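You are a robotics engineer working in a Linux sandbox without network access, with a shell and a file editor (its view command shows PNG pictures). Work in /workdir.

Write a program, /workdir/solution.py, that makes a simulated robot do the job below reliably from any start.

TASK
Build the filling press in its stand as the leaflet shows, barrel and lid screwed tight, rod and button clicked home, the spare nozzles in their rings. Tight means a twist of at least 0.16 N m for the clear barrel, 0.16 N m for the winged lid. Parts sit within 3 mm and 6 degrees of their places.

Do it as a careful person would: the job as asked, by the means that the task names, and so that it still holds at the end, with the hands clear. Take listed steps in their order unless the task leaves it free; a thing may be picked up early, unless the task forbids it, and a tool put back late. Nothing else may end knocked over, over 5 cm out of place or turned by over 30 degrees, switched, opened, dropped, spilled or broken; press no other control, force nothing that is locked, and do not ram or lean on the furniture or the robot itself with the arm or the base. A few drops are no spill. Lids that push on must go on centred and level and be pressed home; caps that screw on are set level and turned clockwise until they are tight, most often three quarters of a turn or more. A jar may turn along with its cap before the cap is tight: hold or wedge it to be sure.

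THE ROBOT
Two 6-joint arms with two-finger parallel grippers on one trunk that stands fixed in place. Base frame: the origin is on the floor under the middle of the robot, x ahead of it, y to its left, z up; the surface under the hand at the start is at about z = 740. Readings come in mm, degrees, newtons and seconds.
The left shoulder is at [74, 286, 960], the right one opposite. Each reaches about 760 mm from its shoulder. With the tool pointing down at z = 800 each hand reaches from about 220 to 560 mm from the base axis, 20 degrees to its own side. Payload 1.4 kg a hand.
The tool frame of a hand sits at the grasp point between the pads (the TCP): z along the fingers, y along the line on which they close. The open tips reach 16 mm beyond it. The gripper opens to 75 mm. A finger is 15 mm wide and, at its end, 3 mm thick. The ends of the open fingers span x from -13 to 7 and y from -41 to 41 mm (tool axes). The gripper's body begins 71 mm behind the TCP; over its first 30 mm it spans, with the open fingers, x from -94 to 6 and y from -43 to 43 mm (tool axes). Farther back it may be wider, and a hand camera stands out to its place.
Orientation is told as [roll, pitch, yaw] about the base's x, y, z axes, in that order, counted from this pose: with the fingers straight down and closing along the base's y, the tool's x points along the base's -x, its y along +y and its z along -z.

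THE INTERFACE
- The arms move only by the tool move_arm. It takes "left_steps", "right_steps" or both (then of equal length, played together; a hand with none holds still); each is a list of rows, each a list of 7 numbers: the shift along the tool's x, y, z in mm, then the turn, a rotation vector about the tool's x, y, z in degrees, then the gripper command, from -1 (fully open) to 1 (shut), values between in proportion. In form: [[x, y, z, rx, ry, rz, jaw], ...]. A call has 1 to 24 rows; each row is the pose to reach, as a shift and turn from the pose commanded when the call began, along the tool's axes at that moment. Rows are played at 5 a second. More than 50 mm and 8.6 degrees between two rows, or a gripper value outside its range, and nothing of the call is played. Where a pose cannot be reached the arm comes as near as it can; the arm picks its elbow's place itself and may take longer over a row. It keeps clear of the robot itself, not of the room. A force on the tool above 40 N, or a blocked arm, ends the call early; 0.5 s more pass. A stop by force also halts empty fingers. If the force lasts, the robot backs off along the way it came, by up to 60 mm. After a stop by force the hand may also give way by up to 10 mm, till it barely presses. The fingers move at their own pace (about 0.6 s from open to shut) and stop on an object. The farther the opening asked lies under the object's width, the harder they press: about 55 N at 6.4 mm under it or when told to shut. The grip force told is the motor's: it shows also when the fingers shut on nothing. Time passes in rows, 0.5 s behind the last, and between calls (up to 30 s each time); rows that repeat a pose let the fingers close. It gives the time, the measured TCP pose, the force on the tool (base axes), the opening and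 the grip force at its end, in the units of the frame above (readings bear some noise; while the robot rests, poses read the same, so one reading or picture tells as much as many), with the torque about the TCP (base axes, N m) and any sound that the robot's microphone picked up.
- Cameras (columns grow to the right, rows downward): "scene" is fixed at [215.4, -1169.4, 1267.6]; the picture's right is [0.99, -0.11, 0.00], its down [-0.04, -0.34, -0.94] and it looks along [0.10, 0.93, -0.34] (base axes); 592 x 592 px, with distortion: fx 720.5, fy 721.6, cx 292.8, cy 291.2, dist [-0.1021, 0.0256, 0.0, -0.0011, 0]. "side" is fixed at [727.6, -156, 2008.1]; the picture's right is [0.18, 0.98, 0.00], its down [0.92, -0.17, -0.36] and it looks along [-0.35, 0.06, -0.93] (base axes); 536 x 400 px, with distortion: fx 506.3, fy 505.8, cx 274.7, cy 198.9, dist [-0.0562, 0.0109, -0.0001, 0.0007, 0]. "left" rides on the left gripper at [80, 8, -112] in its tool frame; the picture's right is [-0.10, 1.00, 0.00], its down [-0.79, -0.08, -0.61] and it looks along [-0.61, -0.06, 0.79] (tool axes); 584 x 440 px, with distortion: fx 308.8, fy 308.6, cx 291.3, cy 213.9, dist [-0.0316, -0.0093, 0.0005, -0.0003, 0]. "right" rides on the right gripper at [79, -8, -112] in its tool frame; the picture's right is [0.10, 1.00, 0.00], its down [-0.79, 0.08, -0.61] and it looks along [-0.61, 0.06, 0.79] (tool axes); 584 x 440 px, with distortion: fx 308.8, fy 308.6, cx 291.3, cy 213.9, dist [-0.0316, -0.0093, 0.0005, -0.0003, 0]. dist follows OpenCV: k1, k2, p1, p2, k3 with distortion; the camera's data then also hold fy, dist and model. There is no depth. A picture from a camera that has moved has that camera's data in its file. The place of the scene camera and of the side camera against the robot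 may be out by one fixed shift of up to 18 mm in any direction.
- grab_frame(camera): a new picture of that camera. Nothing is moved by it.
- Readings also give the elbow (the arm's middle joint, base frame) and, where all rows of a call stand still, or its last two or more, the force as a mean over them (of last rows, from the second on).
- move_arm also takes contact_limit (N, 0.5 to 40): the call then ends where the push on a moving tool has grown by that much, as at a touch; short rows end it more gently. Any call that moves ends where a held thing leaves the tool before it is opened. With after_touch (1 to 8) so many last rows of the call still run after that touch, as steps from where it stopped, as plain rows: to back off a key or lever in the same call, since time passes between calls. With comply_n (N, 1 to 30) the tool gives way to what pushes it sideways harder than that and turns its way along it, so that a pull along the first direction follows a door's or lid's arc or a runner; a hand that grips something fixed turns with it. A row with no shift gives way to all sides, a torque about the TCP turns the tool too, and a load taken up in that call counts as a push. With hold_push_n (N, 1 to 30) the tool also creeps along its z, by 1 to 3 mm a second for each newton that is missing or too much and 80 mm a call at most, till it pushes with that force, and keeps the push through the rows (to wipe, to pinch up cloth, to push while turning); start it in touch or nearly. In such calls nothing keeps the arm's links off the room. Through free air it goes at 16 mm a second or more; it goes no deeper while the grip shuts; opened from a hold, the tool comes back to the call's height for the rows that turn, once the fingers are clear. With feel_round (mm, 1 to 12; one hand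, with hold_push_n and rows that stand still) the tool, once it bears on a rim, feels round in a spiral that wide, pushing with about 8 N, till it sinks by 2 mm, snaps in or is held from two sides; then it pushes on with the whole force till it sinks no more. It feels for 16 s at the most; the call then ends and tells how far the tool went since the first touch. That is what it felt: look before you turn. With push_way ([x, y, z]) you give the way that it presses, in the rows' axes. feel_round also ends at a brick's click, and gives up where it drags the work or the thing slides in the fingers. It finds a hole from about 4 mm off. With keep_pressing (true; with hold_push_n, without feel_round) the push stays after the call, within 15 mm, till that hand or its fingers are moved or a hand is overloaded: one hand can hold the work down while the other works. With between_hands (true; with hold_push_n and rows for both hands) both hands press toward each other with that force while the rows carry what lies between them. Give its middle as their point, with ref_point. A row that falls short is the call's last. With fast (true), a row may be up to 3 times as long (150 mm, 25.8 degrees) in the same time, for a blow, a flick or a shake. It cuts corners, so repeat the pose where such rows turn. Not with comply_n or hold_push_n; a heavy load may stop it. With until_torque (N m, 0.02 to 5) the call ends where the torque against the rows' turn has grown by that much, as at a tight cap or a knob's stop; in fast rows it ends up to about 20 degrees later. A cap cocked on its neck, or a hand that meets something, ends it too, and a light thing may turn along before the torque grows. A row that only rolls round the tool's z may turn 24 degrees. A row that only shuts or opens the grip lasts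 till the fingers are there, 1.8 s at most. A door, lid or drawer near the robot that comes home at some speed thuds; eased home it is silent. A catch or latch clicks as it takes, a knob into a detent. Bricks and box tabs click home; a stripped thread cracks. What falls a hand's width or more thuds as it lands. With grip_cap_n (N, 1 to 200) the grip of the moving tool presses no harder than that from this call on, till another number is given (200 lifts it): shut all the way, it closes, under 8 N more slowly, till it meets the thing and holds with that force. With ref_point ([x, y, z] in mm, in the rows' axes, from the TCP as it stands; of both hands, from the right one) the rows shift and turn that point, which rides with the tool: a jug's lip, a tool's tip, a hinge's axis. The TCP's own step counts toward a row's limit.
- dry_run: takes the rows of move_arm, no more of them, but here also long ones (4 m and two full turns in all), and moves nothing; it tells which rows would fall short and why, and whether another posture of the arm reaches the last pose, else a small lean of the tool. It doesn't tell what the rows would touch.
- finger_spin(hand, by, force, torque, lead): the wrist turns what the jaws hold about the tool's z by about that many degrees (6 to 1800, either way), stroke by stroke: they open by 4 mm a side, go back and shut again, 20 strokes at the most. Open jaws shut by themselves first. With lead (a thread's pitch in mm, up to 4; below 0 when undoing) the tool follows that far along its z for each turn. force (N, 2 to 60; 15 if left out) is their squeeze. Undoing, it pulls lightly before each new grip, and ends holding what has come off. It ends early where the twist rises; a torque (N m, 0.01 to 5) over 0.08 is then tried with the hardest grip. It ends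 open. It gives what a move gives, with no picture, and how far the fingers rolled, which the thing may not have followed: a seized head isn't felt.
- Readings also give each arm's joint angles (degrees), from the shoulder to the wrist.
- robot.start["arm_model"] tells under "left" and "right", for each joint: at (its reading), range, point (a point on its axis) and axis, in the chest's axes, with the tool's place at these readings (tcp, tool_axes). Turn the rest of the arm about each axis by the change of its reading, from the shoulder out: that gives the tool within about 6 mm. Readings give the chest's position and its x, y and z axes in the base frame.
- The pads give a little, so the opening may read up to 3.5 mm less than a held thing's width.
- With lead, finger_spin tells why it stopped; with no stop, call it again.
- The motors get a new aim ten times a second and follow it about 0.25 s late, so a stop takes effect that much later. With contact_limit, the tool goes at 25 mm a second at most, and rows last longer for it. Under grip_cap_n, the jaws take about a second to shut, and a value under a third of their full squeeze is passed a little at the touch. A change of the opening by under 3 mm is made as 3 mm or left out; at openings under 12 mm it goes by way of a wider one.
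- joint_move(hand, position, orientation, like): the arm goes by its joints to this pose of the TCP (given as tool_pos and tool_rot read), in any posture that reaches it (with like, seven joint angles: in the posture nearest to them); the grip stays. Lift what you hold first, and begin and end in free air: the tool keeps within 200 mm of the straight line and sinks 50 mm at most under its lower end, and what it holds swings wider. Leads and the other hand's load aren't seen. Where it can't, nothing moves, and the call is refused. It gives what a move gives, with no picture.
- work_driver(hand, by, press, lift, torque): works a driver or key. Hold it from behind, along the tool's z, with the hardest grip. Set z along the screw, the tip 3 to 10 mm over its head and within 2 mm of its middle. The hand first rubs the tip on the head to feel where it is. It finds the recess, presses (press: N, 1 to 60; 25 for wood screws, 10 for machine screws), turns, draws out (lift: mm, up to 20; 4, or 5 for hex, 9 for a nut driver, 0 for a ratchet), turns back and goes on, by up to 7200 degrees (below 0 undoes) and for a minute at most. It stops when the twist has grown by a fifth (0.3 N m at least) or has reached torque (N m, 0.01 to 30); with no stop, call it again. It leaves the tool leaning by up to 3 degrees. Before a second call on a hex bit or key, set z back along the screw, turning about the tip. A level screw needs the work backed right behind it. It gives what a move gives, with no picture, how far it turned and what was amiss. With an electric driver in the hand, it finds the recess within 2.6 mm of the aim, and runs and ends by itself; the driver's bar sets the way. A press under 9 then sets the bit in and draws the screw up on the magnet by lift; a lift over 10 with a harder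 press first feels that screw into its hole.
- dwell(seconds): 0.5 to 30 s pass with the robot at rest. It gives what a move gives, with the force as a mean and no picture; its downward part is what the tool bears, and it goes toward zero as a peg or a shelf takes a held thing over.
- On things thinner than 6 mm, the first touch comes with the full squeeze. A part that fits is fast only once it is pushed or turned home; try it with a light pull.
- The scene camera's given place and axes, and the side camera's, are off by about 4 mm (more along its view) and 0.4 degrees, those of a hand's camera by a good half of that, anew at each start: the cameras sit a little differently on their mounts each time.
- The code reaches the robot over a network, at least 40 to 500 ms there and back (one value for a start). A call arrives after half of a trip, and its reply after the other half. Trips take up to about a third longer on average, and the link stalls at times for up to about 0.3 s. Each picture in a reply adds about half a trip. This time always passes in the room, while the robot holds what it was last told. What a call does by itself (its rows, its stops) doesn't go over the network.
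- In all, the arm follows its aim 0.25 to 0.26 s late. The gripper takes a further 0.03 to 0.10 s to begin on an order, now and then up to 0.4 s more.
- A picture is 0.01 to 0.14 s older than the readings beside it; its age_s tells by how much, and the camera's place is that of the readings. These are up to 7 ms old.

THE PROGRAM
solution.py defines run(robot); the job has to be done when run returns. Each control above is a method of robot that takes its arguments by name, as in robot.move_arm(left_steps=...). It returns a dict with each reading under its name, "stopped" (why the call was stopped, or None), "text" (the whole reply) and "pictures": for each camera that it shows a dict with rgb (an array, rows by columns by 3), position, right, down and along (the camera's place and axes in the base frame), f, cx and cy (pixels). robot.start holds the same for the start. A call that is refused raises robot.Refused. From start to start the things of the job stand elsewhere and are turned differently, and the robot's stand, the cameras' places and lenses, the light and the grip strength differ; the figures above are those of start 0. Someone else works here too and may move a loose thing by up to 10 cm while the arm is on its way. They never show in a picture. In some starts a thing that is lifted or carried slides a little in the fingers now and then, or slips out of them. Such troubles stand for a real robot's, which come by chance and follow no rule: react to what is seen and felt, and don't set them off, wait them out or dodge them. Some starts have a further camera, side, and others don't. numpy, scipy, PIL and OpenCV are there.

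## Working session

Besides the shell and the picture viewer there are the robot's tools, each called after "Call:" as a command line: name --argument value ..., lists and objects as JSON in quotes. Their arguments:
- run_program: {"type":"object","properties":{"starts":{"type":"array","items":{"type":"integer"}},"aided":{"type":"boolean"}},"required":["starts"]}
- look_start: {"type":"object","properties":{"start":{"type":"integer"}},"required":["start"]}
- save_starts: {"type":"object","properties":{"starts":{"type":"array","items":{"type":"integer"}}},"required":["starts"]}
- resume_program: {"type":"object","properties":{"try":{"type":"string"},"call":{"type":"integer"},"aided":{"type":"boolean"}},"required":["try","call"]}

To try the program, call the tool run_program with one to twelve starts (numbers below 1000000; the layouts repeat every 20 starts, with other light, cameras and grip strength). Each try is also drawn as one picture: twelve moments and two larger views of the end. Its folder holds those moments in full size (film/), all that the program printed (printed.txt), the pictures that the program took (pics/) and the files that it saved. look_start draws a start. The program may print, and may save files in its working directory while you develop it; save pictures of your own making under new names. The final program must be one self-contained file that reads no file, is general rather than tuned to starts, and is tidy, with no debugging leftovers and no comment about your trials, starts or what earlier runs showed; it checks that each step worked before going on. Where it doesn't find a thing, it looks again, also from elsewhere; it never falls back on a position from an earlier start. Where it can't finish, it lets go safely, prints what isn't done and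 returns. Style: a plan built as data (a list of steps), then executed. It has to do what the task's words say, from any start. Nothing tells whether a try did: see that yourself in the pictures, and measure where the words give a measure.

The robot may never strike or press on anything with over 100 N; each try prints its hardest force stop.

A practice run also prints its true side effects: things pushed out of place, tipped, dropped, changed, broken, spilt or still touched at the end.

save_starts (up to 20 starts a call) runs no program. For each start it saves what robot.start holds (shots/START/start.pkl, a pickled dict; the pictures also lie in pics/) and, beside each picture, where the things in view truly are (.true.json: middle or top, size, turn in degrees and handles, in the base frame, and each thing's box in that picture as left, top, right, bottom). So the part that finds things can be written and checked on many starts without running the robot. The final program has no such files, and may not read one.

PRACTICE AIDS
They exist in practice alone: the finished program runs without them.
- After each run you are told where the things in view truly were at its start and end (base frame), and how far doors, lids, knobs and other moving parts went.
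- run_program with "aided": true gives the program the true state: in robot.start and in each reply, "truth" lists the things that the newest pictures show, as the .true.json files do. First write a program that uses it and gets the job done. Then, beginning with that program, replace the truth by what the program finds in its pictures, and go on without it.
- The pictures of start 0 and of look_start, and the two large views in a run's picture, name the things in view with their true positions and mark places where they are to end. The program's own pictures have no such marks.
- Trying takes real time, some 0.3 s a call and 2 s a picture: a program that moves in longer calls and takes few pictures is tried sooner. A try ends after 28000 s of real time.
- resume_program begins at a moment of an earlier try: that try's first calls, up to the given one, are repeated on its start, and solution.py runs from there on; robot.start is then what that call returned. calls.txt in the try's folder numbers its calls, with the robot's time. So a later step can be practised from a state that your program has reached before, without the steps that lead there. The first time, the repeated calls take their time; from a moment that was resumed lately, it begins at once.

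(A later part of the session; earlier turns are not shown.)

```bash
cd /workdir && cat src/a_geometry.py src/b_shapes.py src/c_views.py
```

```text
"""Builds the filling press in its stand with a two-armed robot.

The hands first photograph the table. From those pictures the program works out how far the
arms truly are from their readings and where the parts lie. It then carries out PLAN: each part
is measured from close by, picked up, measured again in the fingers, set in its place and checked.
Lengths are in mm, angles in degrees, forces in N and torques in N m.
"""
import functools
import itertools
from dataclasses import dataclass, field, replace

import cv2
import numpy as np
from scipy.fft import fft2, ifft2
from scipy.linalg import block_diag
from scipy.sparse import coo_matrix
from scipy.sparse.csgraph import connected_components
from scipy.spatial import ConvexHull
from scipy.spatial.transform import Rotation

TABLE = 740.0
X, Y, Z = np.eye(3)


# ---------------------------------------------------------------- geometry

def unit(v):
    v = np.asarray(v, float)
    return v / np.maximum(np.linalg.norm(v, axis=-1, keepdims=True), 1e-12)


def length(v):
    return float(np.linalg.norm(v))


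def wrap(angle, period=360.0):
    return (angle + period / 2) % period - period / 2


def bearing(v):
    return float(np.degrees(np.arctan2(v[1], v[0])))


def angle_between(a, b):
    return float(np.degrees(np.arccos(np.clip(unit(a) @ unit(b), -1, 1))))


def rotation(vector):
    return cv2.Rodrigues(np.radians(np.asarray(vector, float)))[0]


def rotation_vector(matrix):
    return Rotation.from_matrix(matrix).as_rotvec(degrees=True)


def turn_x(angle):
    return rotation(X * angle)


def turn_y(angle):
    return rotation(Y * angle)


def turn_z(angle):
    return rotation(Z * angle)


def turn_onto(a, b):
    """The smallest rotation that takes direction a to direction b."""
    return rotation(unit(np.cross(a, b)) * angle_between(a, b))


def cross_matrix(v):
    return np.cross(v[..., None, :], -np.eye(3))


class Pose:
    """A place and a set of axes; calling it takes points from its frame to its parent's."""

    def __init__(self, pos=(0, 0, 0), rot=np.eye(3)):
        self.pos, self.rot = np.array(pos, float), np.array(rot, float)

    def __call__(self, points):
        return np.asarray(points, float) @ self.rot.T + self.pos

    def __mul__(self, other):
        return Pose(self(other.pos), self.rot @ other.rot)

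    @property
    def inverse(self):
        return Pose(-self.pos @ self.rot, self.rot.T)

    @property
    def axis(self):
        return self.rot[:, 2]

    @property
    def yaw(self):
        return bearing(self.rot[:, 0])

    def shifted(self, shift):
        return Pose(self.pos + shift, self.rot)

    def moved(self, step):
        """Shifted by step[:3] and turned about its own origin by step[3:], in the parent's axes."""
        return Pose(self.pos + step[:3], rotation(step[3:]) @ self.rot)

    def step_to(self, other):
        return np.r_[other.pos - self.pos, rotation_vector(other.rot @ self.rot.T)]

    def turned_about(self, point, rot):
        return Pose(point + rot @ (self.pos - point), rot @ self.rot)


# ---------------------------------------------------------------- the arm

SIDES = {"left": 1, "right": -1}
TOOL_DOWN = np.diag([-1.0, 1.0, -1.0])
JOINT_MIN = np.array([-148, -88, 22, -88, 2, -118.0])
JOINT_MAX = np.array([173, 118, 175, 88, 178, 118.0])
JOINT_STIFFNESS = np.array([80, 80, 80, 10.5, 10.5, 10.5]) * np.pi / 180  # N m per degree
SHOULDER_OUT, UPPER_ARM, FOREARM, FOREARM_OFFSET, WRIST = 20.0, 264.0, 245.0, 60.0, 74.0
TCP_FROM_WRIST = np.array([44.2, 0, 166.3])
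LINK_MASSES = np.array([1.2, 1.0, 0.45, 0.9])


def arm_base(side):
    return np.array([60.0, 300.0 * SIDES[side], 960.0])


def read_pose(reply, side):
    turn = Rotation.from_euler("xyz", reply[f"{side}_tool_rot"], degrees=True).as_matrix()
    return Pose(reply[f"{side}_tool_pos"], turn @ TOOL_DOWN)


def tool_axes(heading, tilt):
    """Fingers closing level, tilted from straight down toward the heading, the camera behind them."""
    return turn_z(heading) @ turn_y(-tilt) @ TOOL_DOWN


def arm_chain(side, q):
    """The tool's pose, and a point and the direction of each joint's axis."""
    s = SIDES[side]
    rot = turn_z(-s * q[0])
    points, axes = [arm_base(side), arm_base(side) + rot[:, 0] * SHOULDER_OUT], [-s * Z]
    for angle, link in zip(q[1:4], ([0, 0, UPPER_ARM], [-FOREARM_OFFSET, 0, FOREARM], [0, 0, WRIST])):
        rot = rot @ turn_y(angle)
        axes.append(rot[:, 1])
        points.append(points[-1] + rot @ link)
    axes.append(-s * rot[:, 0])
    rot = rot @ turn_x(-s * (q[4] - 90)) @ turn_z(-s * q[5])
    axes.append(-s * rot[:, 2])
    points.append(points[-1])
    return Pose(points[-1] + rot @ TCP_FROM_WRIST, rot), np.array(points), np.array(axes)


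def forward(side, q):
    return arm_chain(side, q)[0]


def inverse(side, tool):
    """The joint angles for a tool pose, or for a stack of them; beyond reach the elbow comes out straight."""
    s = SIDES[side]
    wx, wy, wz = np.moveaxis(tool.pos - tool.rot @ TCP_FROM_WRIST - arm_base(side), -1, 0)
    swing = np.arctan2(wy, wx)
    (xx, xy, xz), (yx, yy, yz), (_, _, zz) = np.moveaxis(tool.rot, (-2, -1), (0, 1))
    cos, sin = np.cos(swing), np.sin(swing)
    pitch = np.arctan2(cos * xz + sin * yz, zz) % (2 * np.pi)
    out = np.hypot(wx, wy) - SHOULDER_OUT - WRIST * np.sin(pitch)
    up = wz - WRIST * np.cos(pitch)
    fore = np.hypot(FOREARM, FOREARM_OFFSET)
    bend = np.arccos(np.clip((out ** 2 + up ** 2 - UPPER_ARM ** 2 - fore ** 2) / (2 * UPPER_ARM * fore), -1, 1))
    shoulder = np.arctan2(out, up) - np.arctan2(fore * np.sin(bend), UPPER_ARM + fore * np.cos(bend))
    elbow = bend + np.arctan2(FOREARM_OFFSET, FOREARM)
    sideways = np.arcsin(np.clip(sin * xz - cos * yz, -1, 1))
    roll = np.arctan2(cos * yx - sin * xx, cos * yy - sin * xy)
    return np.degrees(np.stack([-s * swing, shoulder, elbow, pitch - shoulder - elbow, np.pi / 2 - s * sideways, -s * roll], -1))


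def weight_torques(side, q):
    """What the arm's own weight loads each joint with."""
    tool, points, axes = arm_chain(side, q)
    centres = np.r_[(points[1:4] + points[2:5]) / 2, [points[4] + tool.axis * 50]]
    carried = np.arange(6)[:, None] <= [1, 2, 3, 5]
    arms = ((centres - points[:, None]) * (LINK_MASSES * carried)[..., None]).sum(1)
    return (np.cross(arms, -9.81e-3 * Z) * axes).sum(1)


def joint_margins(q):
    return np.minimum(q - JOINT_MIN, JOINT_MAX - q)


# ---------------------------------------------------------------- shapes and their edges

EDGE_SPACING = 1.5


def line_points(a, b, spacing=EDGE_SPACING):
    """Points along a line, each with the line's direction."""
    count = max(1, int(length(b - a) / spacing))
    points = a + (b - a) * ((np.arange(count) + 0.5) / count)[:, None]
    return np.c_[points, np.tile(unit(b - a), (count, 1))]


def circle_points(radius, height, x=0.0):
    a = np.linspace(0, 2 * np.pi, max(12, int(2 * np.pi * radius / EDGE_SPACING)), endpoint=False) + 0.01
    return np.c_[x + radius * np.cos(a), radius * np.sin(a), np.full(len(a), height), -np.sin(a), np.cos(a), 0 * a]


class Lathe:
    """A solid turned about an upright axis; its profile of (radius, height) runs anticlockwise."""
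    CELL = 0.1

    def __init__(self, profile, x=0.0):
        self.profile, self.centre = np.array(profile, float), X * x
        self.low = self.profile[:, 1].min() - 1
        cells = (self.profile - [0, self.low]) / self.CELL
        self.section = np.zeros(np.ceil(cells.max(0))[::-1].astype(int) + 10, np.uint8)
        cv2.fillPoly(self.section, [np.round(cells * 16).astype(np.int32)], 1, shift=4)
        self.corners = np.array([turn_z(a) @ [r * 1.02, 0, h] for r, h in self.profile for a in range(0, 360, 30)]) + self.centre

    def contains(self, p):
        r = np.hypot(p[..., 0] - self.centre[0], p[..., 1]) / self.CELL + 0.5
        h = (p[..., 2] - self.low) / self.CELL + 0.5
        rows, columns = self.section.shape
        return self.section[np.clip(h, 0, rows - 1).astype(int), np.minimum(r, columns - 1).astype(int)] > 0

    def edges(self):
        return np.concatenate([circle_points(r, h, self.centre[0]) for r, h in self.profile if r > 0])

    def outline(self, eye):
        """The lines along which the rising walls turn away from the eye, each with its outward normal."""
        eye, lines = eye - self.centre, []
        for (r0, h0), (r1, h1) in zip(self.profile, np.roll(self.profile, -1, 0)):
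            if h1 - h0 < 1 or min(r0, r1) <= 0:
                continue
            slope = (r1 - r0) / (h1 - h0)
            cosine = (r0 + slope * (eye[2] - h0)) / max(length(eye[:2]), 1e-6)
            if abs(cosine) < 1:
                for sign in (-1, 1):
                    out = turn_z(bearing(eye) + sign * np.degrees(np.arccos(cosine)))[:, 0]
                    line = line_points(self.centre + out * r0 + Z * h0, self.centre + out * r1 + Z * h1)
                    lines.append(np.c_[line, np.tile(out, (len(line), 1))])
        return lines


class Hull:
    """A convex solid."""

    def __init__(self, corners):
        self.corners = np.array(corners, float)
        self.hull = ConvexHull(self.corners)
        self.planes = np.unique(self.hull.equations.round(5), axis=0)

    def contains(self, p):
        return self.distance(p) < 0

    def distance(self, p):
        return (p @ self.planes[:, :3].T + self.planes[:, 3]).max(-1)

    def edges(self):
        hull, lines = self.hull, []
        for i, neighbours in enumerate(hull.neighbors):
            for k, j in enumerate(neighbours):
                if j > i and hull.equations[i, :3] @ hull.equations[j, :3] < 0.99:
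                    lines.append(line_points(*self.corners[np.delete(hull.simplices[i], k)]))
        return np.concatenate(lines)

    def outline(self, eye):
        return []


def prism(outline, low, high):
    return Hull([(x, y, z) for x, y in outline for z in (low, high)])


def box(xs, ys, zs):
    return Hull(list(itertools.product(xs, ys, zs)))


def hexagon(across, x=0.0):
    """Two of its flats face along x."""
    return [turn_z(30 + 60 * k)[:2, 0] * across / np.sqrt(3) + [x, 0] for k in range(6)]


def cylinder(radius, low, high, x=0.0):
    return Lathe([(0, low), (radius, low), (radius, high), (0, high)], x)


class Shape:
    """Solids less holes, with painted marks; it tells which of its edges an eye can see."""
    SIGHT_STEPS = np.r_[0.4, np.arange(1, 16, 1.0), np.arange(16, 60, 2.0), np.arange(60, 130, 4.0)]

    def __init__(self, solids, holes=(), marks=(), clear=False):
        self.solids, self.holes, self.clear = solids, holes, clear
        edges = np.concatenate([s.edges() for s in (*solids, *holes)])
        across = unit(np.cross(edges[:, 3:], [0.37, 0.61, 0.7]))
        angles = np.radians(np.arange(7, 360, 15.0))[:, None, None]
        around = np.cos(angles) * across + np.sin(angles) * np.cross(edges[:, 3:], across)
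        inside = self.contains(edges[:, :3] + 0.7 * around)
        share = inside.mean(0)
        outward = -unit((around * inside[..., None]).sum(0))
        sharp = (share > 0.1) & (share < 0.9) & (abs(share - 0.5) > 0.08)
        painted = [np.c_[mark, np.tile(Z, (len(mark), 1))] for mark in marks]
        self.edges = np.concatenate([np.c_[edges, outward][sharp], *painted])
        self.low, self.high = self.edges[:, :3].min(0), self.edges[:, :3].max(0)
        self.centre, self.radius = (self.low + self.high) / 2, length(self.high - self.low) / 2

    def contains(self, p):
        inside = np.any([s.contains(p) for s in self.solids], 0)
        return inside & ~np.any([h.contains(p) for h in self.holes], 0) if self.holes else inside

    def hides(self, points, eye):
        """Which of the points, given in this shape's frame, it covers from the eye."""
        hidden = np.zeros(len(points), bool)
        if self.clear:
            return hidden
        way = unit(eye - points)
        with np.errstate(divide="ignore", invalid="ignore"):
            a, b = (self.low - 1 - points) / way, (self.high + 1 - points) / way
        enter, leave = np.maximum(np.minimum(a, b).max(1), 0), np.maximum(a, b).min(1)
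        crossing = np.nonzero(leave > enter)[0]
        if len(crossing):
            steps = self.SIGHT_STEPS[self.SIGHT_STEPS < (leave - enter)[crossing].max() + 4]
            samples = points[crossing, None] + way[crossing, None] * (enter[crossing, None] + steps)[..., None]
            hidden[crossing] = self.contains(samples).any(1)
        return hidden

    def visible_edges(self, pose, eye, blockers=()):
        """Rows of point and direction, in this shape's frame; blockers are pairs of shape and pose."""
        own_eye = pose.inverse(eye)
        edges = np.concatenate([self.edges] + [line for s in self.solids for line in s.outline(own_eye)])
        lifted = edges[:, :3] + 0.25 * edges[:, 6:]
        shown = ~self.hides(lifted, own_eye)
        for shape, place in blockers:
            shown[shown] = ~shape.hides((place.inverse * pose)(lifted[shown]), place.inverse(eye))
        return edges[shown, :6]


# ---------------------------------------------------------------- pictures and fitting shapes to them

class View:
    """A hand camera's picture with the readings beside it; blockers are the shapes known to stand in its way."""

    def __init__(self, picture, side, q, camera, blockers):
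        self.side, self.q, self.camera, self.blockers = side, q, camera, blockers
        self.rgb = np.ascontiguousarray(picture["rgb"])
        self.size = np.array(self.rgb.shape[1::-1])
        self.focal = np.array([picture["f"], picture.get("fy", picture["f"])], float)
        self.middle = np.array([picture["cx"], picture["cy"]], float)
        self.lens = np.array(picture.get("dist", np.zeros(5)), float)
        self.tone = cv2.GaussianBlur(self.rgb.astype(np.float32), (0, 0), 0.7)
        gx, gy = (cv2.Sobel(self.tone, cv2.CV_32F, *d, scale=1 / 8) for d in ((1, 0), (0, 1)))
        xx, yy, xy = (gx * gx).sum(2), (gy * gy).sum(2), (gx * gy).sum(2)
        light = cv2.GaussianBlur(self.tone.mean(2), (0, 0), 4) + 60
        self.grain = light * max(float(np.percentile(np.sqrt(xx + yy) / light, 35)), 0.003)
        self.lines = cv2.GaussianBlur(np.dstack([xx - yy, 2 * xy]) / (xx + yy + (4 * self.grain) ** 2)[..., None], (0, 0), 0.8)

    def move_to(self, camera):
        """Takes a better estimate of where the camera was."""
        self.blockers = [(shape, camera * self.camera.inverse * pose) for shape, pose in self.blockers]
        self.camera = camera

    def uncovered(self):
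        """A mask of the pixels that the hand does not cover."""
        mask = np.ones(self.rgb.shape[:2], np.uint8)
        for shape, pose in self.blockers:
            for solid in shape.solids:
                cv2.fillConvexPoly(mask, cv2.convexHull(self.project(pose(solid.corners)).astype(np.int32)), 0)
        mask[int(self.size[1] * 0.7):] = 0
        return cv2.erode(mask, np.ones((13, 13)))

    def project(self, points):
        """Pixels of points in the base frame; those behind the camera land far outside the picture."""
        p = self.camera.inverse(points)
        depth = np.maximum(p[..., 2], 1e-3)
        x, y = p[..., 0] / depth, p[..., 1] / depth
        k1, k2, p1, p2, k3 = self.lens
        r2 = np.minimum(x * x + y * y, 2.0)
        gain = 1 + r2 * (k1 + r2 * (k2 + r2 * k3))
        xc, yc = np.clip(x, -2, 2), np.clip(y, -2, 2)
        bent = np.stack([x * gain + 2 * p1 * xc * yc + p2 * (r2 + 2 * xc * xc),
                         y * gain + 2 * p2 * xc * yc + p1 * (r2 + 2 * yc * yc)], -1)
        return np.clip(bent * self.focal + self.middle, -1e4, 1e4)

    def straightened(self, pixels):
        """Pixels as the slopes of their rays in the camera's frame."""
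        matrix = np.array([[self.focal[0], 0, self.middle[0]], [0, self.focal[1], self.middle[1]], [0, 0, 1]])
        return cv2.undistortPoints(np.array(pixels, float).reshape(-1, 1, 2), matrix, self.lens).reshape(-1, 2)

    def rays(self, pixels):
        slopes = self.straightened(pixels)
        return unit(np.c_[slopes, np.ones(len(slopes))]) @ self.camera.rot.T

    def shows(self, pixels, border=2):
        return ((pixels >= border) & (pixels <= self.size - 1 - border)).all(-1)

    def sample(self, image, pixels):
        """Values of the image at an array of pixels (rows by columns by 2)."""
        return cv2.remap(image, pixels.astype(np.float32), None, cv2.INTER_LINEAR, borderMode=cv2.BORDER_REPLICATE)

    def trace(self, edges, pose):
        """Where edges lie in the picture, and their normals there."""
        pixels = self.project(pose(edges[:, :3]))
        along = unit(self.project(pose(edges[:, :3] + 0.2 * edges[:, 3:])) - pixels)
        return pixels, along[:, ::-1] * [1, -1]

    def contrast(self, pixels, normals, offsets):
        """How sharply the colour changes along each normal at each offset, in units of the grain."""
        points = pixels[:, None] + normals[:, None] * offsets[None, :, None]
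        across, along = 0.75 * normals[:, None], normals[:, None, ::-1] * [1, -1]
        change = sum(self.sample(self.tone, points + across + k * along) -
                     self.sample(self.tone, points - across + k * along) for k in (-1.2, 0, 1.2))
        return np.linalg.norm(change, axis=2) / (4.5 * self.sample(self.grain, pixels[:, None]))

    def nearest_edges(self, pixels, normals, reach):
        """The offset of the likeliest edge along each normal, and a weight that is 0 where there is none."""
        offsets = np.arange(-np.ceil(reach) - 1, np.ceil(reach) + 1.01, 0.5)
        strength = self.contrast(pixels, normals, offsets)
        left, mid, right = strength[:, :-2], strength[:, 1:-1], strength[:, 2:]
        merit = np.where((mid >= left) & (mid > right) & (mid > 1.8), mid / (mid + 6), 0)
        best = (merit * np.exp(-(offsets[1:-1] / reach) ** 2)).argmax(1)
        rows = np.arange(len(best))
        a, b, c = left[rows, best], mid[rows, best], right[rows, best]
        offset = offsets[1:-1][best] + 0.25 * np.clip((c - a) / np.maximum(2 * b - a - c, 1e-6), -1, 1)
        return offset, np.minimum(merit[rows, best] * 2, 1)


@dataclass
class Fit:
    pose: Pose
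    match: float = 0.0       # share of the visible edges that were found in the pictures
    count: int = 0           # number of visible edge points
    information: np.ndarray = None  # inverse covariance of the pose, from the pictures alone


def shown_edges(shape, pose, view, blockers=()):
    edges = shape.visible_edges(pose, view.camera.pos, [*view.blockers, *blockers])
    return edges[view.shows(view.project(pose(edges[:, :3])), 3)]


def shift_scores(shape, pose, view, shifts, blockers=(), most=150):
    """For each shift of the shape, how well its edges line up with those of the picture (up to 1)."""
    edges = shown_edges(shape, pose, view, blockers)
    if len(edges) < 8:
        return None
    edges = edges[np.linspace(0, len(edges) - 1, min(most, len(edges))).astype(int)]
    nx, ny = view.trace(edges, pose)[1].T
    lines = view.sample(view.lines, view.project(pose(edges[:, :3]) + shifts[:, None]))
    return (lines[..., 0] * (nx * nx - ny * ny) + lines[..., 1] * 2 * nx * ny).mean(1)


def grid(radius, step, first=X, second=Y):
    steps = np.arange(-np.floor(radius / step), np.floor(radius / step) + 1) * step
    return np.array([a * first + b * second for a in steps for b in steps if np.hypot(a, b) <= radius + step / 2])


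def best_placing(shape, poses, views, shifts, blockers=()):
    """The best of the poses, shifted by the best of the shifts, and its score."""
    best = poses[0], -1.0
    for pose in poses:
        scores = [shift_scores(shape, pose, view, shifts, blockers) for view in views]
        scores = [s for s in scores if s is not None]
        if scores and (mean := np.mean(scores, 0)).max() > best[1]:
            best = pose.shifted(shifts[mean.argmax()]), float(mean.max())
    return best


def fit_shape(shape, pose, views, leeway, axes=np.eye(3), blockers=(), reach=4.0, prior=None):
    """Moves the shape onto the edges in the views.

    leeway tells how far it may lie from the prior pose along and about the given axes.
    """
    prior = prior or pose
    frame = block_diag(axes, axes)
    stiffness = frame @ np.diag(1 / np.square(leeway)) @ frame.T
    fit, shown = Fit(pose), []
    for k, radius in enumerate(np.r_[np.geomspace(reach, 1.5, 5), 1.5, 1.5]):
        if k in (0, 3):
            shown = [(view, shown_edges(shape, pose, view, blockers)) for view in views]
            shown = [(view, edges) for view, edges in shown if len(edges) >= 8]
        if not shown:
            return Fit(pose)
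        normal, slope, found = stiffness.copy(), stiffness @ pose.step_to(prior), []
        for view, edges in shown:
            pixels, normals = view.trace(edges, pose)
            offset, weight = view.nearest_edges(pixels, normals, radius)
            found.append((weight > 0) & (abs(offset) < 1.0))
            points = pose(edges[:, :3])
            pull = np.stack([((view.project(points + 0.1 * axis) - pixels) * normals).sum(1) * 10 for axis in (X, Y, Z)], 1)
            rows = np.c_[pull, np.radians(np.cross(points - pose.pos, pull))]
            weight = weight / (1 + (offset / (0.4 * radius)) ** 2) / max(1.0, len(edges) / 200)
            normal += rows.T @ (rows * weight[:, None])
            slope += rows.T @ (offset * weight)
        pose = pose.moved(np.linalg.solve(normal, slope))
        found = np.concatenate(found)
        fit = Fit(pose, float(found.mean()), len(found), normal - stiffness)
    return fit
```

```bash
cd /workdir && cat src/d_parts.py src/e_calibration.py src/f_arm.py
```

```text
# ---------------------------------------------------------------- the gripper

def finger_shape(sign):
    """One finger, a little oversize, with its pad at y = 0."""
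    sections = [(15.5, -5.5, 0, 3.5), (-8, -22, 0, 7.5), (-55, -55, 2.5, 25), (-72, -60, 2.5, 25)]
    corners = [[(x, sign * y, z) for x in (far, 8) for y in (inner, outer)] for z, far, inner, outer in sections]
    return Shape([Hull(a + b) for a, b in zip(corners, corners[1:])])


FINGERS = {sign: finger_shape(sign) for sign in (-1, 1)}
PALM = Shape([box((-94, 9), (-48, 48), (-100, -58))])


def gripper_shapes(tool, width):
    return [(PALM, tool)] + [(FINGERS[sign], tool * Pose(Y * sign * width / 2)) for sign in FINGERS]


# ---------------------------------------------------------------- the kit; each shape stands on z = 0

POCKET_X, POCKET_FLOOR, RING_XS = -51.0, 44.0, {"green nozzle": 8.0, "pink nozzle": 50.0}
STAND = Shape(
    [box((-89.7, 89.7), (-44.7, 44.7), (3, 17)), box((POCKET_X - 34, POCKET_X + 34), (-34, 34), (16, POCKET_FLOOR)),
     prism(hexagon(58.5, POCKET_X), 43, 50), box((-15, 73), (-20, 20), (16, POCKET_FLOOR))],
    [prism(hexagon(51.2, POCKET_X), POCKET_FLOOR, 50.01), cylinder(13.8, 17, POCKET_FLOOR + 0.01, POCKET_X),
     *[cylinder(10.2, 17, POCKET_FLOOR + 0.01, x) for x in RING_XS.values()]],
    [circle_points(17.9, POCKET_FLOOR, x) for x in RING_XS.values()])
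ROD_HOLE = np.array([66.0, 0, 4])
BLOCK = Shape([box((-88, 88), (-25, 25), (0, 4)), box((-88, 88), (-20, 20), (3, 32))],
              [cylinder(6.6, 4, 32.01, ROD_HOLE[0]), *[cylinder(10, 4, 32.01, x) for x in (-66, -22, 22)]])
NOZZLE = Shape([Lathe([(0, 0), (4, 0), (10.2, 24), (13.3, 24), (13.3, 38), (8.4, 38), (8.4, 24), (0, 24)])])
RING = Shape([prism(hexagon(50), 0, 15)], [cylinder(21, 3, 15.01), cylinder(10.3, -0.01, 3.01)])
BARREL = Shape([Lathe([(18.5, 0), (20.4, 0), (20.4, 100), (18.5, 100)])], clear=True)
PISTON = Shape([Lathe([(0, 0), (15.8, 0), (16.8, 1), (16.8, 10.3), (15.3, 11.5), (9, 11.5), (9, 22.7), (6.2, 22.7), (6.2, 11.5), (0, 11.5)])])
ROD = Shape([Lathe([(0, 0), (6, 0), (6, 98), (3.9, 98), (3.9, 108), (0, 108)])])
LID = Shape([Lathe([(21, 0), (24.6, 0), (24.6, 15), (11, 15), (11, 23), (6.7, 23), (6.7, 12), (21, 12)]),
             *[prism([(s * x, y) for x, w in ((22, 8), (41, 8), (44.5, 6.5), (46, 3)) for y in (-w, w)], 9.5, 15) for s in (-1, 1)]])
BUTTON = Shape([Lathe([(0, 0), (8.5, 0), (8.5, 14), (17, 14), (17, 23), (9, 24.5), (0, 25)])])


@dataclass(frozen=True)
class Hold:
    """A place on a part where the fingers can close."""
    width: float
    fingertips: float                        # the height on the part down to which they reach
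    spins: tuple = tuple(range(0, 360, 15))  # the headings on the part along which the hand may lie
    effort: float = 0.0


@dataclass(eq=False)
class Thing:
    name: str
    shape: Shape
    holds: tuple = ()
    force: float = 25.0       # of the grip
    repeat: int = 15          # a turn about its axis that makes no difference in its seat
    stands_well: bool = True
    pose: Pose = None         # None while it is held or not found


def kit():
    across_wings = tuple(a + b for a in (0, 180) for b in range(-30, 31, 15))
    things = [Thing("stand", STAND), Thing("block", BLOCK),
              *[Thing(f"{colour} nozzle", NOZZLE, (Hold(26.6, 26.5),), stands_well=False) for colour in ("green", "pink", "yellow")],
              Thing("ring", RING, (Hold(50, 7.5, tuple(range(30, 360, 60))),), 35, repeat=60),
              Thing("barrel", BARREL, (Hold(40.8, 70), Hold(40.8, 50, effort=0.3)), 35),
              Thing("piston", PISTON, (Hold(18, 13),)),
              Thing("rod", ROD, (Hold(12, 80),), 200, stands_well=False),
              Thing("lid", LID, (Hold(49.2, 2.5, across_wings), Hold(22, 16.5, effort=4)), 200),
              Thing("button", BUTTON, (Hold(34, 12),), 200)]
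    return {thing.name: thing for thing in things}


# ---------------------------------------------------------------- where the arms truly are

def features(view):
    """Rays (as slopes) and descriptors of the distinct points that the gripper does not cover."""
    sift = cv2.SIFT_create(1200, contrastThreshold=0.02, enable_precise_upscale=True)
    points, codes = sift.detectAndCompute(cv2.cvtColor(view.rgb, cv2.COLOR_RGB2GRAY), view.uncovered())
    if len(points) < 10:
        return np.zeros((0, 2)), np.zeros((0, 128))
    return view.straightened([p.pt for p in points]), np.sqrt(codes / codes.sum(1, keepdims=True))


def matching_features(first, second, first_features, second_features):
    """Pairs of feature numbers that show the same point in both views."""
    (slopes1, codes1), (slopes2, codes2) = first_features, second_features
    if min(len(codes1), len(codes2)) == 0:
        return []
    apart = np.sqrt(np.maximum(2 - 2 * codes1 @ codes2.T, 0))
    nearest = apart.argmin(1)
    clear = apart.min(1) < 0.75 * np.partition(apart, 1, axis=1)[:, 1]
    a = np.nonzero(clear & (apart.argmin(0)[nearest] == np.arange(len(nearest))))[0]
    b = nearest[a]
    rays1, rays2 = (unit(np.c_[s, np.ones(len(s))]) @ v.camera.rot.T for s, v in ((slopes1[a], first), (slopes2[b], second)))
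    plausible = abs((unit(np.cross(rays1, first.camera.pos - second.camera.pos)) * rays2).sum(1)) < 0.25
    a, b = a[plausible], b[plausible]
    if len(a) < 12:
        return []
    agree = cv2.findEssentialMat(slopes1[a], slopes2[b], np.eye(3), cv2.USAC_MAGSAC, 0.999, 1 / first.focal[0])[1]
    if agree is None or agree.sum() < 12:
        return []
    return list(zip(a[agree.ravel() > 0], b[agree.ravel() > 0]))


def feature_tracks(views):
    """Points seen in three views or more: for each sighting the view's number, the point's and the ray's slopes."""
    found = [features(view) for view in views]
    owner = np.concatenate([np.full(len(f[0]), i) for i, f in enumerate(found)])
    starts = np.searchsorted(owner, np.arange(len(views)))
    links = np.array([(starts[i] + a, starts[j] + b) for i, j in itertools.combinations(range(len(views)), 2)
                      for a, b in matching_features(views[i], views[j], found[i], found[j])], int).reshape(-1, 2)
    track = connected_components(coo_matrix((np.ones(len(links)), links.T), (len(owner),) * 2), directed=False)[1]
    sizes = np.bincount(track)
    different = np.bincount(np.unique(np.c_[track, owner], axis=0)[:, 0])
    kept = ((sizes >= 3) & (sizes == different))[track]
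    return owner[kept], np.unique(track[kept], return_inverse=True)[1], np.concatenate([f[0] for f in found])[kept]


def summed(values, index, count):
    total = np.zeros((count, *values.shape[1:]))
    np.add.at(total, index, values)
    return total


@dataclass
class Landmark:
    """A thing at rest on the table, and how it was seen: view, pose in the camera's frame, information."""
    pose: Pose
    sightings: list = field(default_factory=list)


class Calibration:
    """For each arm: six joint offsets, the sag of four joints per N m, the camera's shift and turn on its mount."""
    USUAL = np.r_[np.zeros(6), 0.045, 0.04, 0.45, 0.85, np.zeros(6)]
    LEEWAY = np.r_[1, 1, 1, 3, 3, 3, 0.03, 0.06, 0.2, 0.4, 2.5, 2.5, 2.5, 0.25, 0.25, 0.25]
    JITTER = 0.08
    ON_TABLE = np.array([50, 50, 0.4, 0.2, 0.2, 20])

    def __init__(self, start):
        self.mounts, self.landmarks = {}, []
        for side in SIDES:
            picture = start["pictures"][side]
            axes = Rotation.from_matrix(np.array([picture["right"], picture["down"], picture["along"]]).T).as_matrix()
            self.mounts[side] = read_pose(start, side).inverse * Pose(picture["position"], axes)
        self.values = self.prior = np.tile(self.USUAL, 2)
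        self.information = np.diag(np.tile(self.LEEWAY, 2) ** -2)

    def span(self, side):
        first = list(SIDES).index(side) * len(self.USUAL)
        return slice(first, first + len(self.USUAL))

    def sag(self, side):
        return np.r_[0, self.values[self.span(side)][6:10], 0]

    def joint_error(self, side, q):
        return self.values[self.span(side)][:6] + self.sag(side) * weight_torques(side, q)

    def tool(self, side, q):
        return forward(side, q + self.joint_error(side, q))

    def mount(self, side):
        return self.mounts[side].moved(self.values[self.span(side)][10:])

    def reading_for(self, side, tool):
        """The joint readings at which the tool truly has this pose."""
        q = true = inverse(side, tool)
        for _ in range(3):
            q = true - self.joint_error(side, q)
        return q

    def camera(self, side, q, jitter=0.0):
        """The camera's pose and how it changes with the joints and with the calibration's values."""
        tool, points, axes = arm_chain(side, q + self.joint_error(side, q) + jitter)
        camera = tool * self.mount(side)
        by_joint = np.r_[np.radians(np.cross(axes, camera.pos - points)).T, axes.T]
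        by_value = np.zeros((6, len(self.values)))
        by_value[:, self.span(side)] = np.c_[by_joint, (by_joint * weight_torques(side, q))[:, 1:5], block_diag(tool.rot, tool.rot)]
        return camera, by_joint, by_value

    def adjust_to_pictures(self, views):
        """Bundle adjustment on points that several views share. Gives those of the points that are well fixed."""
        seen_in, point, slopes = feature_tracks(views)
        if len(point) == 0:
            return np.zeros((0, 3))
        count, points_count, size, focal = len(views), point.max() + 1, len(self.values), views[0].focal[0]
        jitter, points = np.zeros((count, 6)), None
        stiffness = block_diag(self.information, np.eye(6 * count) / self.JITTER ** 2)
        for tolerance in np.r_[np.geomspace(40, 0.6, 11), 0.6, 0.6]:
            cameras, by_joint, by_value = zip(*[self.camera(v.side, v.q, j) for v, j in zip(views, jitter)])
            eyes, axes = np.array([c.pos for c in cameras])[seen_in], np.array([c.rot for c in cameras])[seen_in]
            if points is None or tolerance > 5:
                rays = unit(np.einsum("nij,nj->ni", axes, np.c_[slopes, np.ones(len(slopes))]))
                across = np.eye(3) - rays[:, :, None] * rays[:, None] * 0.9999
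                pulls = np.einsum("nij,nj->ni", across, eyes + 500 * rays)
                points = np.linalg.solve(summed(across, point, points_count), summed(pulls, point, points_count)[..., None])[..., 0]
            sight = points[point] - eyes
            local = np.einsum("nji,nj->ni", axes, sight)
            depth = np.maximum(local[:, 2:], 80)
            miss = (local[:, :2] / depth - slopes) * focal
            error = np.linalg.norm(miss, axis=1)
            weight = (local[:, 2] > 80) / (0.4 * np.sqrt(1 + (error / tolerance) ** 2))
            lens = np.concatenate([np.broadcast_to(np.eye(2), (len(depth), 2, 2)), -(local[:, :2] / depth)[..., None]], 2)
            by_point = lens @ axes.transpose(0, 2, 1) * (focal * weight / depth[:, 0])[:, None, None]
            by_camera = np.concatenate([-by_point, np.radians(by_point @ cross_matrix(sight))], 2)
            miss = (miss * weight[:, None])[..., None]
            point_rows, camera_rows = by_point.transpose(0, 2, 1), by_camera.transpose(0, 2, 1)
            point_inverse = np.linalg.inv(summed(point_rows @ by_point, point, points_count) + 1e-5 * np.eye(3))
            point_slope = summed(point_rows @ miss, point, points_count)
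            coupling = np.zeros((count, 6, points_count, 3))
            coupling[seen_in, :, point] = camera_rows @ by_point
            coupling = coupling.reshape(6 * count, points_count, 3)
            reduced = (coupling.transpose(1, 0, 2) @ point_inverse).transpose(1, 0, 2).reshape(6 * count, -1)
            coupling = coupling.reshape(6 * count, -1)
            normal = block_diag(*summed(camera_rows @ by_camera, seen_in, count)) - reduced @ coupling.T
            slope = summed(camera_rows @ miss, seen_in, count).ravel() - reduced @ point_slope.ravel()
            chain = np.c_[np.concatenate(by_value), block_diag(*by_joint)]
            normal = chain.T @ normal @ chain + stiffness
            step = -np.linalg.solve(normal, chain.T @ slope + stiffness @ np.r_[self.values - self.prior, jitter.ravel()])
            self.values, jitter = self.values + step[:size], jitter + step[size:].reshape(-1, 6)
            points = points - (point_inverse @ (point_slope + (coupling.T @ (chain @ step)).reshape(-1, 3, 1)))[..., 0]
        self.prior, self.information = self.values, np.linalg.inv(np.linalg.inv(normal)[:size, :size])
        for view, own in zip(views, jitter):
            view.move_to(self.camera(view.side, view.q, own)[0])
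        agreeing = np.bincount(point, error < 1)
        return points[(agreeing >= 3) & (agreeing == np.bincount(point)) & (np.trace(point_inverse, axis1=1, axis2=2) < 6 ** 2)]

    def add_landmark(self, shape, pose, views):
        """Notes how each of the views shows a thing that rests on the table."""
        landmark = Landmark(pose)
        self.landmarks.append(landmark)
        for view in views:
            self.add_sighting(landmark, view, fit_shape(shape, pose, [view], (3, 3, 3, 0.5, 0.5, 2), reach=3))
        return landmark

    def add_sighting(self, landmark, view, fit):
        if fit.match > 0.6 and fit.count > 40:
            landmark.sightings.append((view.side, view.q, view.camera.inverse * fit.pose, fit.information))

    def adjust_to_landmarks(self):
        size = len(self.values)
        poses = [mark.pose for mark in self.landmarks]
        stiffness = block_diag(self.information, *[np.diag(self.ON_TABLE ** -2.0)] * len(poses))
        for tolerance in (100, 30, 12, 12):
            away = np.concatenate([self.values - self.prior] + [m.pose.step_to(p) for m, p in zip(self.landmarks, poses)])
            normal, slope = stiffness.copy(), stiffness @ away
            for k, mark in enumerate(self.landmarks):
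                for side, q, relative, information in mark.sightings:
                    camera, by_joint, by_value = self.camera(side, q)
                    seen, lever = camera * relative, np.eye(6)
                    lever[:3, 3:] = -np.radians(cross_matrix(seen.pos - camera.pos))
                    shaken, depth = lever @ by_joint * self.JITTER, np.r_[seen.pos - camera.pos, 0, 0, 0] * 0.004
                    noise = shaken @ shaken.T + np.outer(depth, depth) + np.diag([0.05, 0.05, 0.05, 0.1, 0.1, 0.1])
                    weight = information @ np.linalg.inv(np.eye(6) + noise @ information)
                    miss = poses[k].step_to(seen)
                    weight /= 1 + miss @ weight @ miss / tolerance
                    rows = np.zeros((6, len(slope)))
                    rows[:, :size], rows[:, size + 6 * k:size + 6 * k + 6] = lever @ by_value, -np.eye(6)
                    normal += rows.T @ weight @ rows
                    slope += rows.T @ weight @ miss
            step = -np.linalg.solve(normal, slope)
            self.values = self.values + step[:size]
            poses = [pose.moved(own) for pose, own in zip(poses, step[size:].reshape(-1, 6))]
        for mark, pose in zip(self.landmarks, poses):
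            shift = mark.pose.step_to(pose)
            mark.pose = mark.pose.moved(shift * [1, 1, 0, 0, 0, 1])


# ---------------------------------------------------------------- moving an arm

OPEN = 75.0
PARKED = {side: inverse(side, Pose([270, 450 * s, 1000], tool_axes(0, 0))) for side, s in SIDES.items()}


class Trouble(Exception):
    """A step did not go as it should."""


class Arm:
    """One arm. Its aims are joint angles in the terms of its readings; its poses are the true ones."""
    LEAD = np.array([0.1, 0.45, 0.35, 0.2, 0.2, 0.2])  # how far friction keeps a moving joint behind its aim
    FRICTION = np.array([0.15, 0.45, 0.55, 0.3, 0.2, 0.25])  # the spread of that lag at rest
    ROW_TURN, ROWS = 6.0, 24

    def __init__(self, robot, side, calibration):
        self.robot, self.side, self.calibration = robot, side, calibration
        self.opening, self.load, self.heard = OPEN, None, ""
        self.note(robot.start)
        self.aim = self.q

    def note(self, reply):
        self.q = inverse(self.side, read_pose(reply, self.side))
        self.width = reply[f"{self.side}_grip_width"]
        self.heard += str(reply.get("heard") or "")
        self.reply = reply

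    @property
    def tool(self):
        return self.calibration.tool(self.side, self.q)

    @property
    def parked(self):
        return length(self.q - PARKED[self.side]) < 5

    def reading_for(self, tool):
        return self.calibration.reading_for(self.side, tool)

    def take_aim(self):
        """Makes the robot's commanded pose known again; the hand must be in free air."""
        tool = forward(self.side, self.aim)
        turn = Rotation.from_matrix(tool.rot @ TOOL_DOWN).as_euler("xyz", degrees=True)
        self.note(self.robot.joint_move(hand=self.side, position=tool.pos.tolist(), orientation=turn.tolist(),
                                        like=np.insert(self.aim, 2, 0).tolist()))

    def between(self, first, last, pace):
        """Joint angles on the way from first to last, at most pace mm of the tool's way apart."""
        tools = [forward(self.side, q) for q in np.linspace(first, last, 5)]
        steps = np.array([a.step_to(b) for a, b in zip(tools, tools[1:])]).reshape(-1, 2, 3)
        count = int(np.ceil(4 * (np.linalg.norm(steps, axis=2) / [pace, self.ROW_TURN]).max()))
        return list(np.linspace(first, last, max(count, 1) + 1)[1:])

    def play(self, aims, pace=35.0, **options):
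        aims = [q for first, last in zip([self.aim, *aims], aims) for q in self.between(first, last, pace)]
        for part in np.array_split(aims, np.ceil(len(aims) / self.ROWS)):
            origin = forward(self.side, self.aim).inverse
            steps = [origin * forward(self.side, q) for q in part]
            rows = [[*step.pos, *rotation_vector(step.rot), 1 - 2 * self.opening / OPEN] for step in steps]
            reply = self.robot.move_arm(**{f"{self.side}_steps": np.array(rows).tolist()}, **options)
            self.note(reply)
            self.aim = self.q if reply["stopped"] else part[-1]
            if reply["stopped"]:
                raise Trouble(f"the {self.side} arm was stopped: {reply['stopped']}")

    def move_to(self, tool, pace=12.0):
        """Goes straight to the pose, aiming past it by as much as friction holds the joints back."""
        start, goal = self.tool, self.reading_for(tool)
        step = start.step_to(tool)
        count = int(max(length(step[:3]) / pace, length(step[3:]) / 4)) + 1
        lead = self.LEAD * np.clip((goal - self.q) / 0.15, -1, 1)
        self.play([self.reading_for(start.moved(step * k / count)) + lead for k in range(1, count + 1)] + [goal + lead])

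    def settle_at(self, tool, tolerance=1.0):
        for _ in range(3):
            self.move_to(tool)
            if length(self.tool.pos - tool.pos) < tolerance:
                break

    def torque_map(self, q, point):
        """The matrix that gives the joint torques for a force at the point and a torque."""
        _, points, axes = arm_chain(self.side, q + self.calibration.joint_error(self.side, q))
        return np.c_[np.cross(axes, point - points) / 1000, axes]

    def pressing_aim(self, tool, point, force):
        """The aim at which the soft joints make the tool, held at this pose, exert the force at the point."""
        q = self.reading_for(tool)
        return q + (1 / JOINT_STIFFNESS + self.calibration.sag(self.side)) * (self.torque_map(q, point)[:, :3] @ force)

    def exerted(self, point, expected=np.zeros(3)):
        """The likeliest force at the point, and torque about it, that explain the joints' lag behind their aims."""
        torques = self.torque_map(self.q, point)
        expected, spread = np.r_[expected, 0, 0, 0], np.diag(np.square([2, 2, 3, 0.15, 0.15, 1]))
        friction = np.diag(np.square(self.FRICTION * JOINT_STIFFNESS))
        surplus = JOINT_STIFFNESS * (self.aim - self.q) - torques @ expected
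        return expected + spread @ torques.T @ np.linalg.solve(torques @ spread @ torques.T + friction, surplus)

    def loaded_tool(self):
        """The tool's pose while it presses on something."""
        bent = self.calibration.sag(self.side) * JOINT_STIFFNESS * (self.aim - self.q)
        return self.calibration.tool(self.side, self.q - bent)

    def open_to(self, opening):
        self.opening = min(opening, OPEN)
        self.play([self.aim] * 2)

    def grip(self, force):
        self.opening = 0.0
        self.play([self.aim] * 3, grip_cap_n=force)

    def look(self):
        self.note(self.robot.dwell(seconds=0.5))
        picture = self.robot.grab_frame(camera=self.side)["pictures"][self.side]
        camera = self.calibration.camera(self.side, self.q)[0]
        return View(picture, self.side, self.q, camera, gripper_shapes(self.tool, self.width))
```

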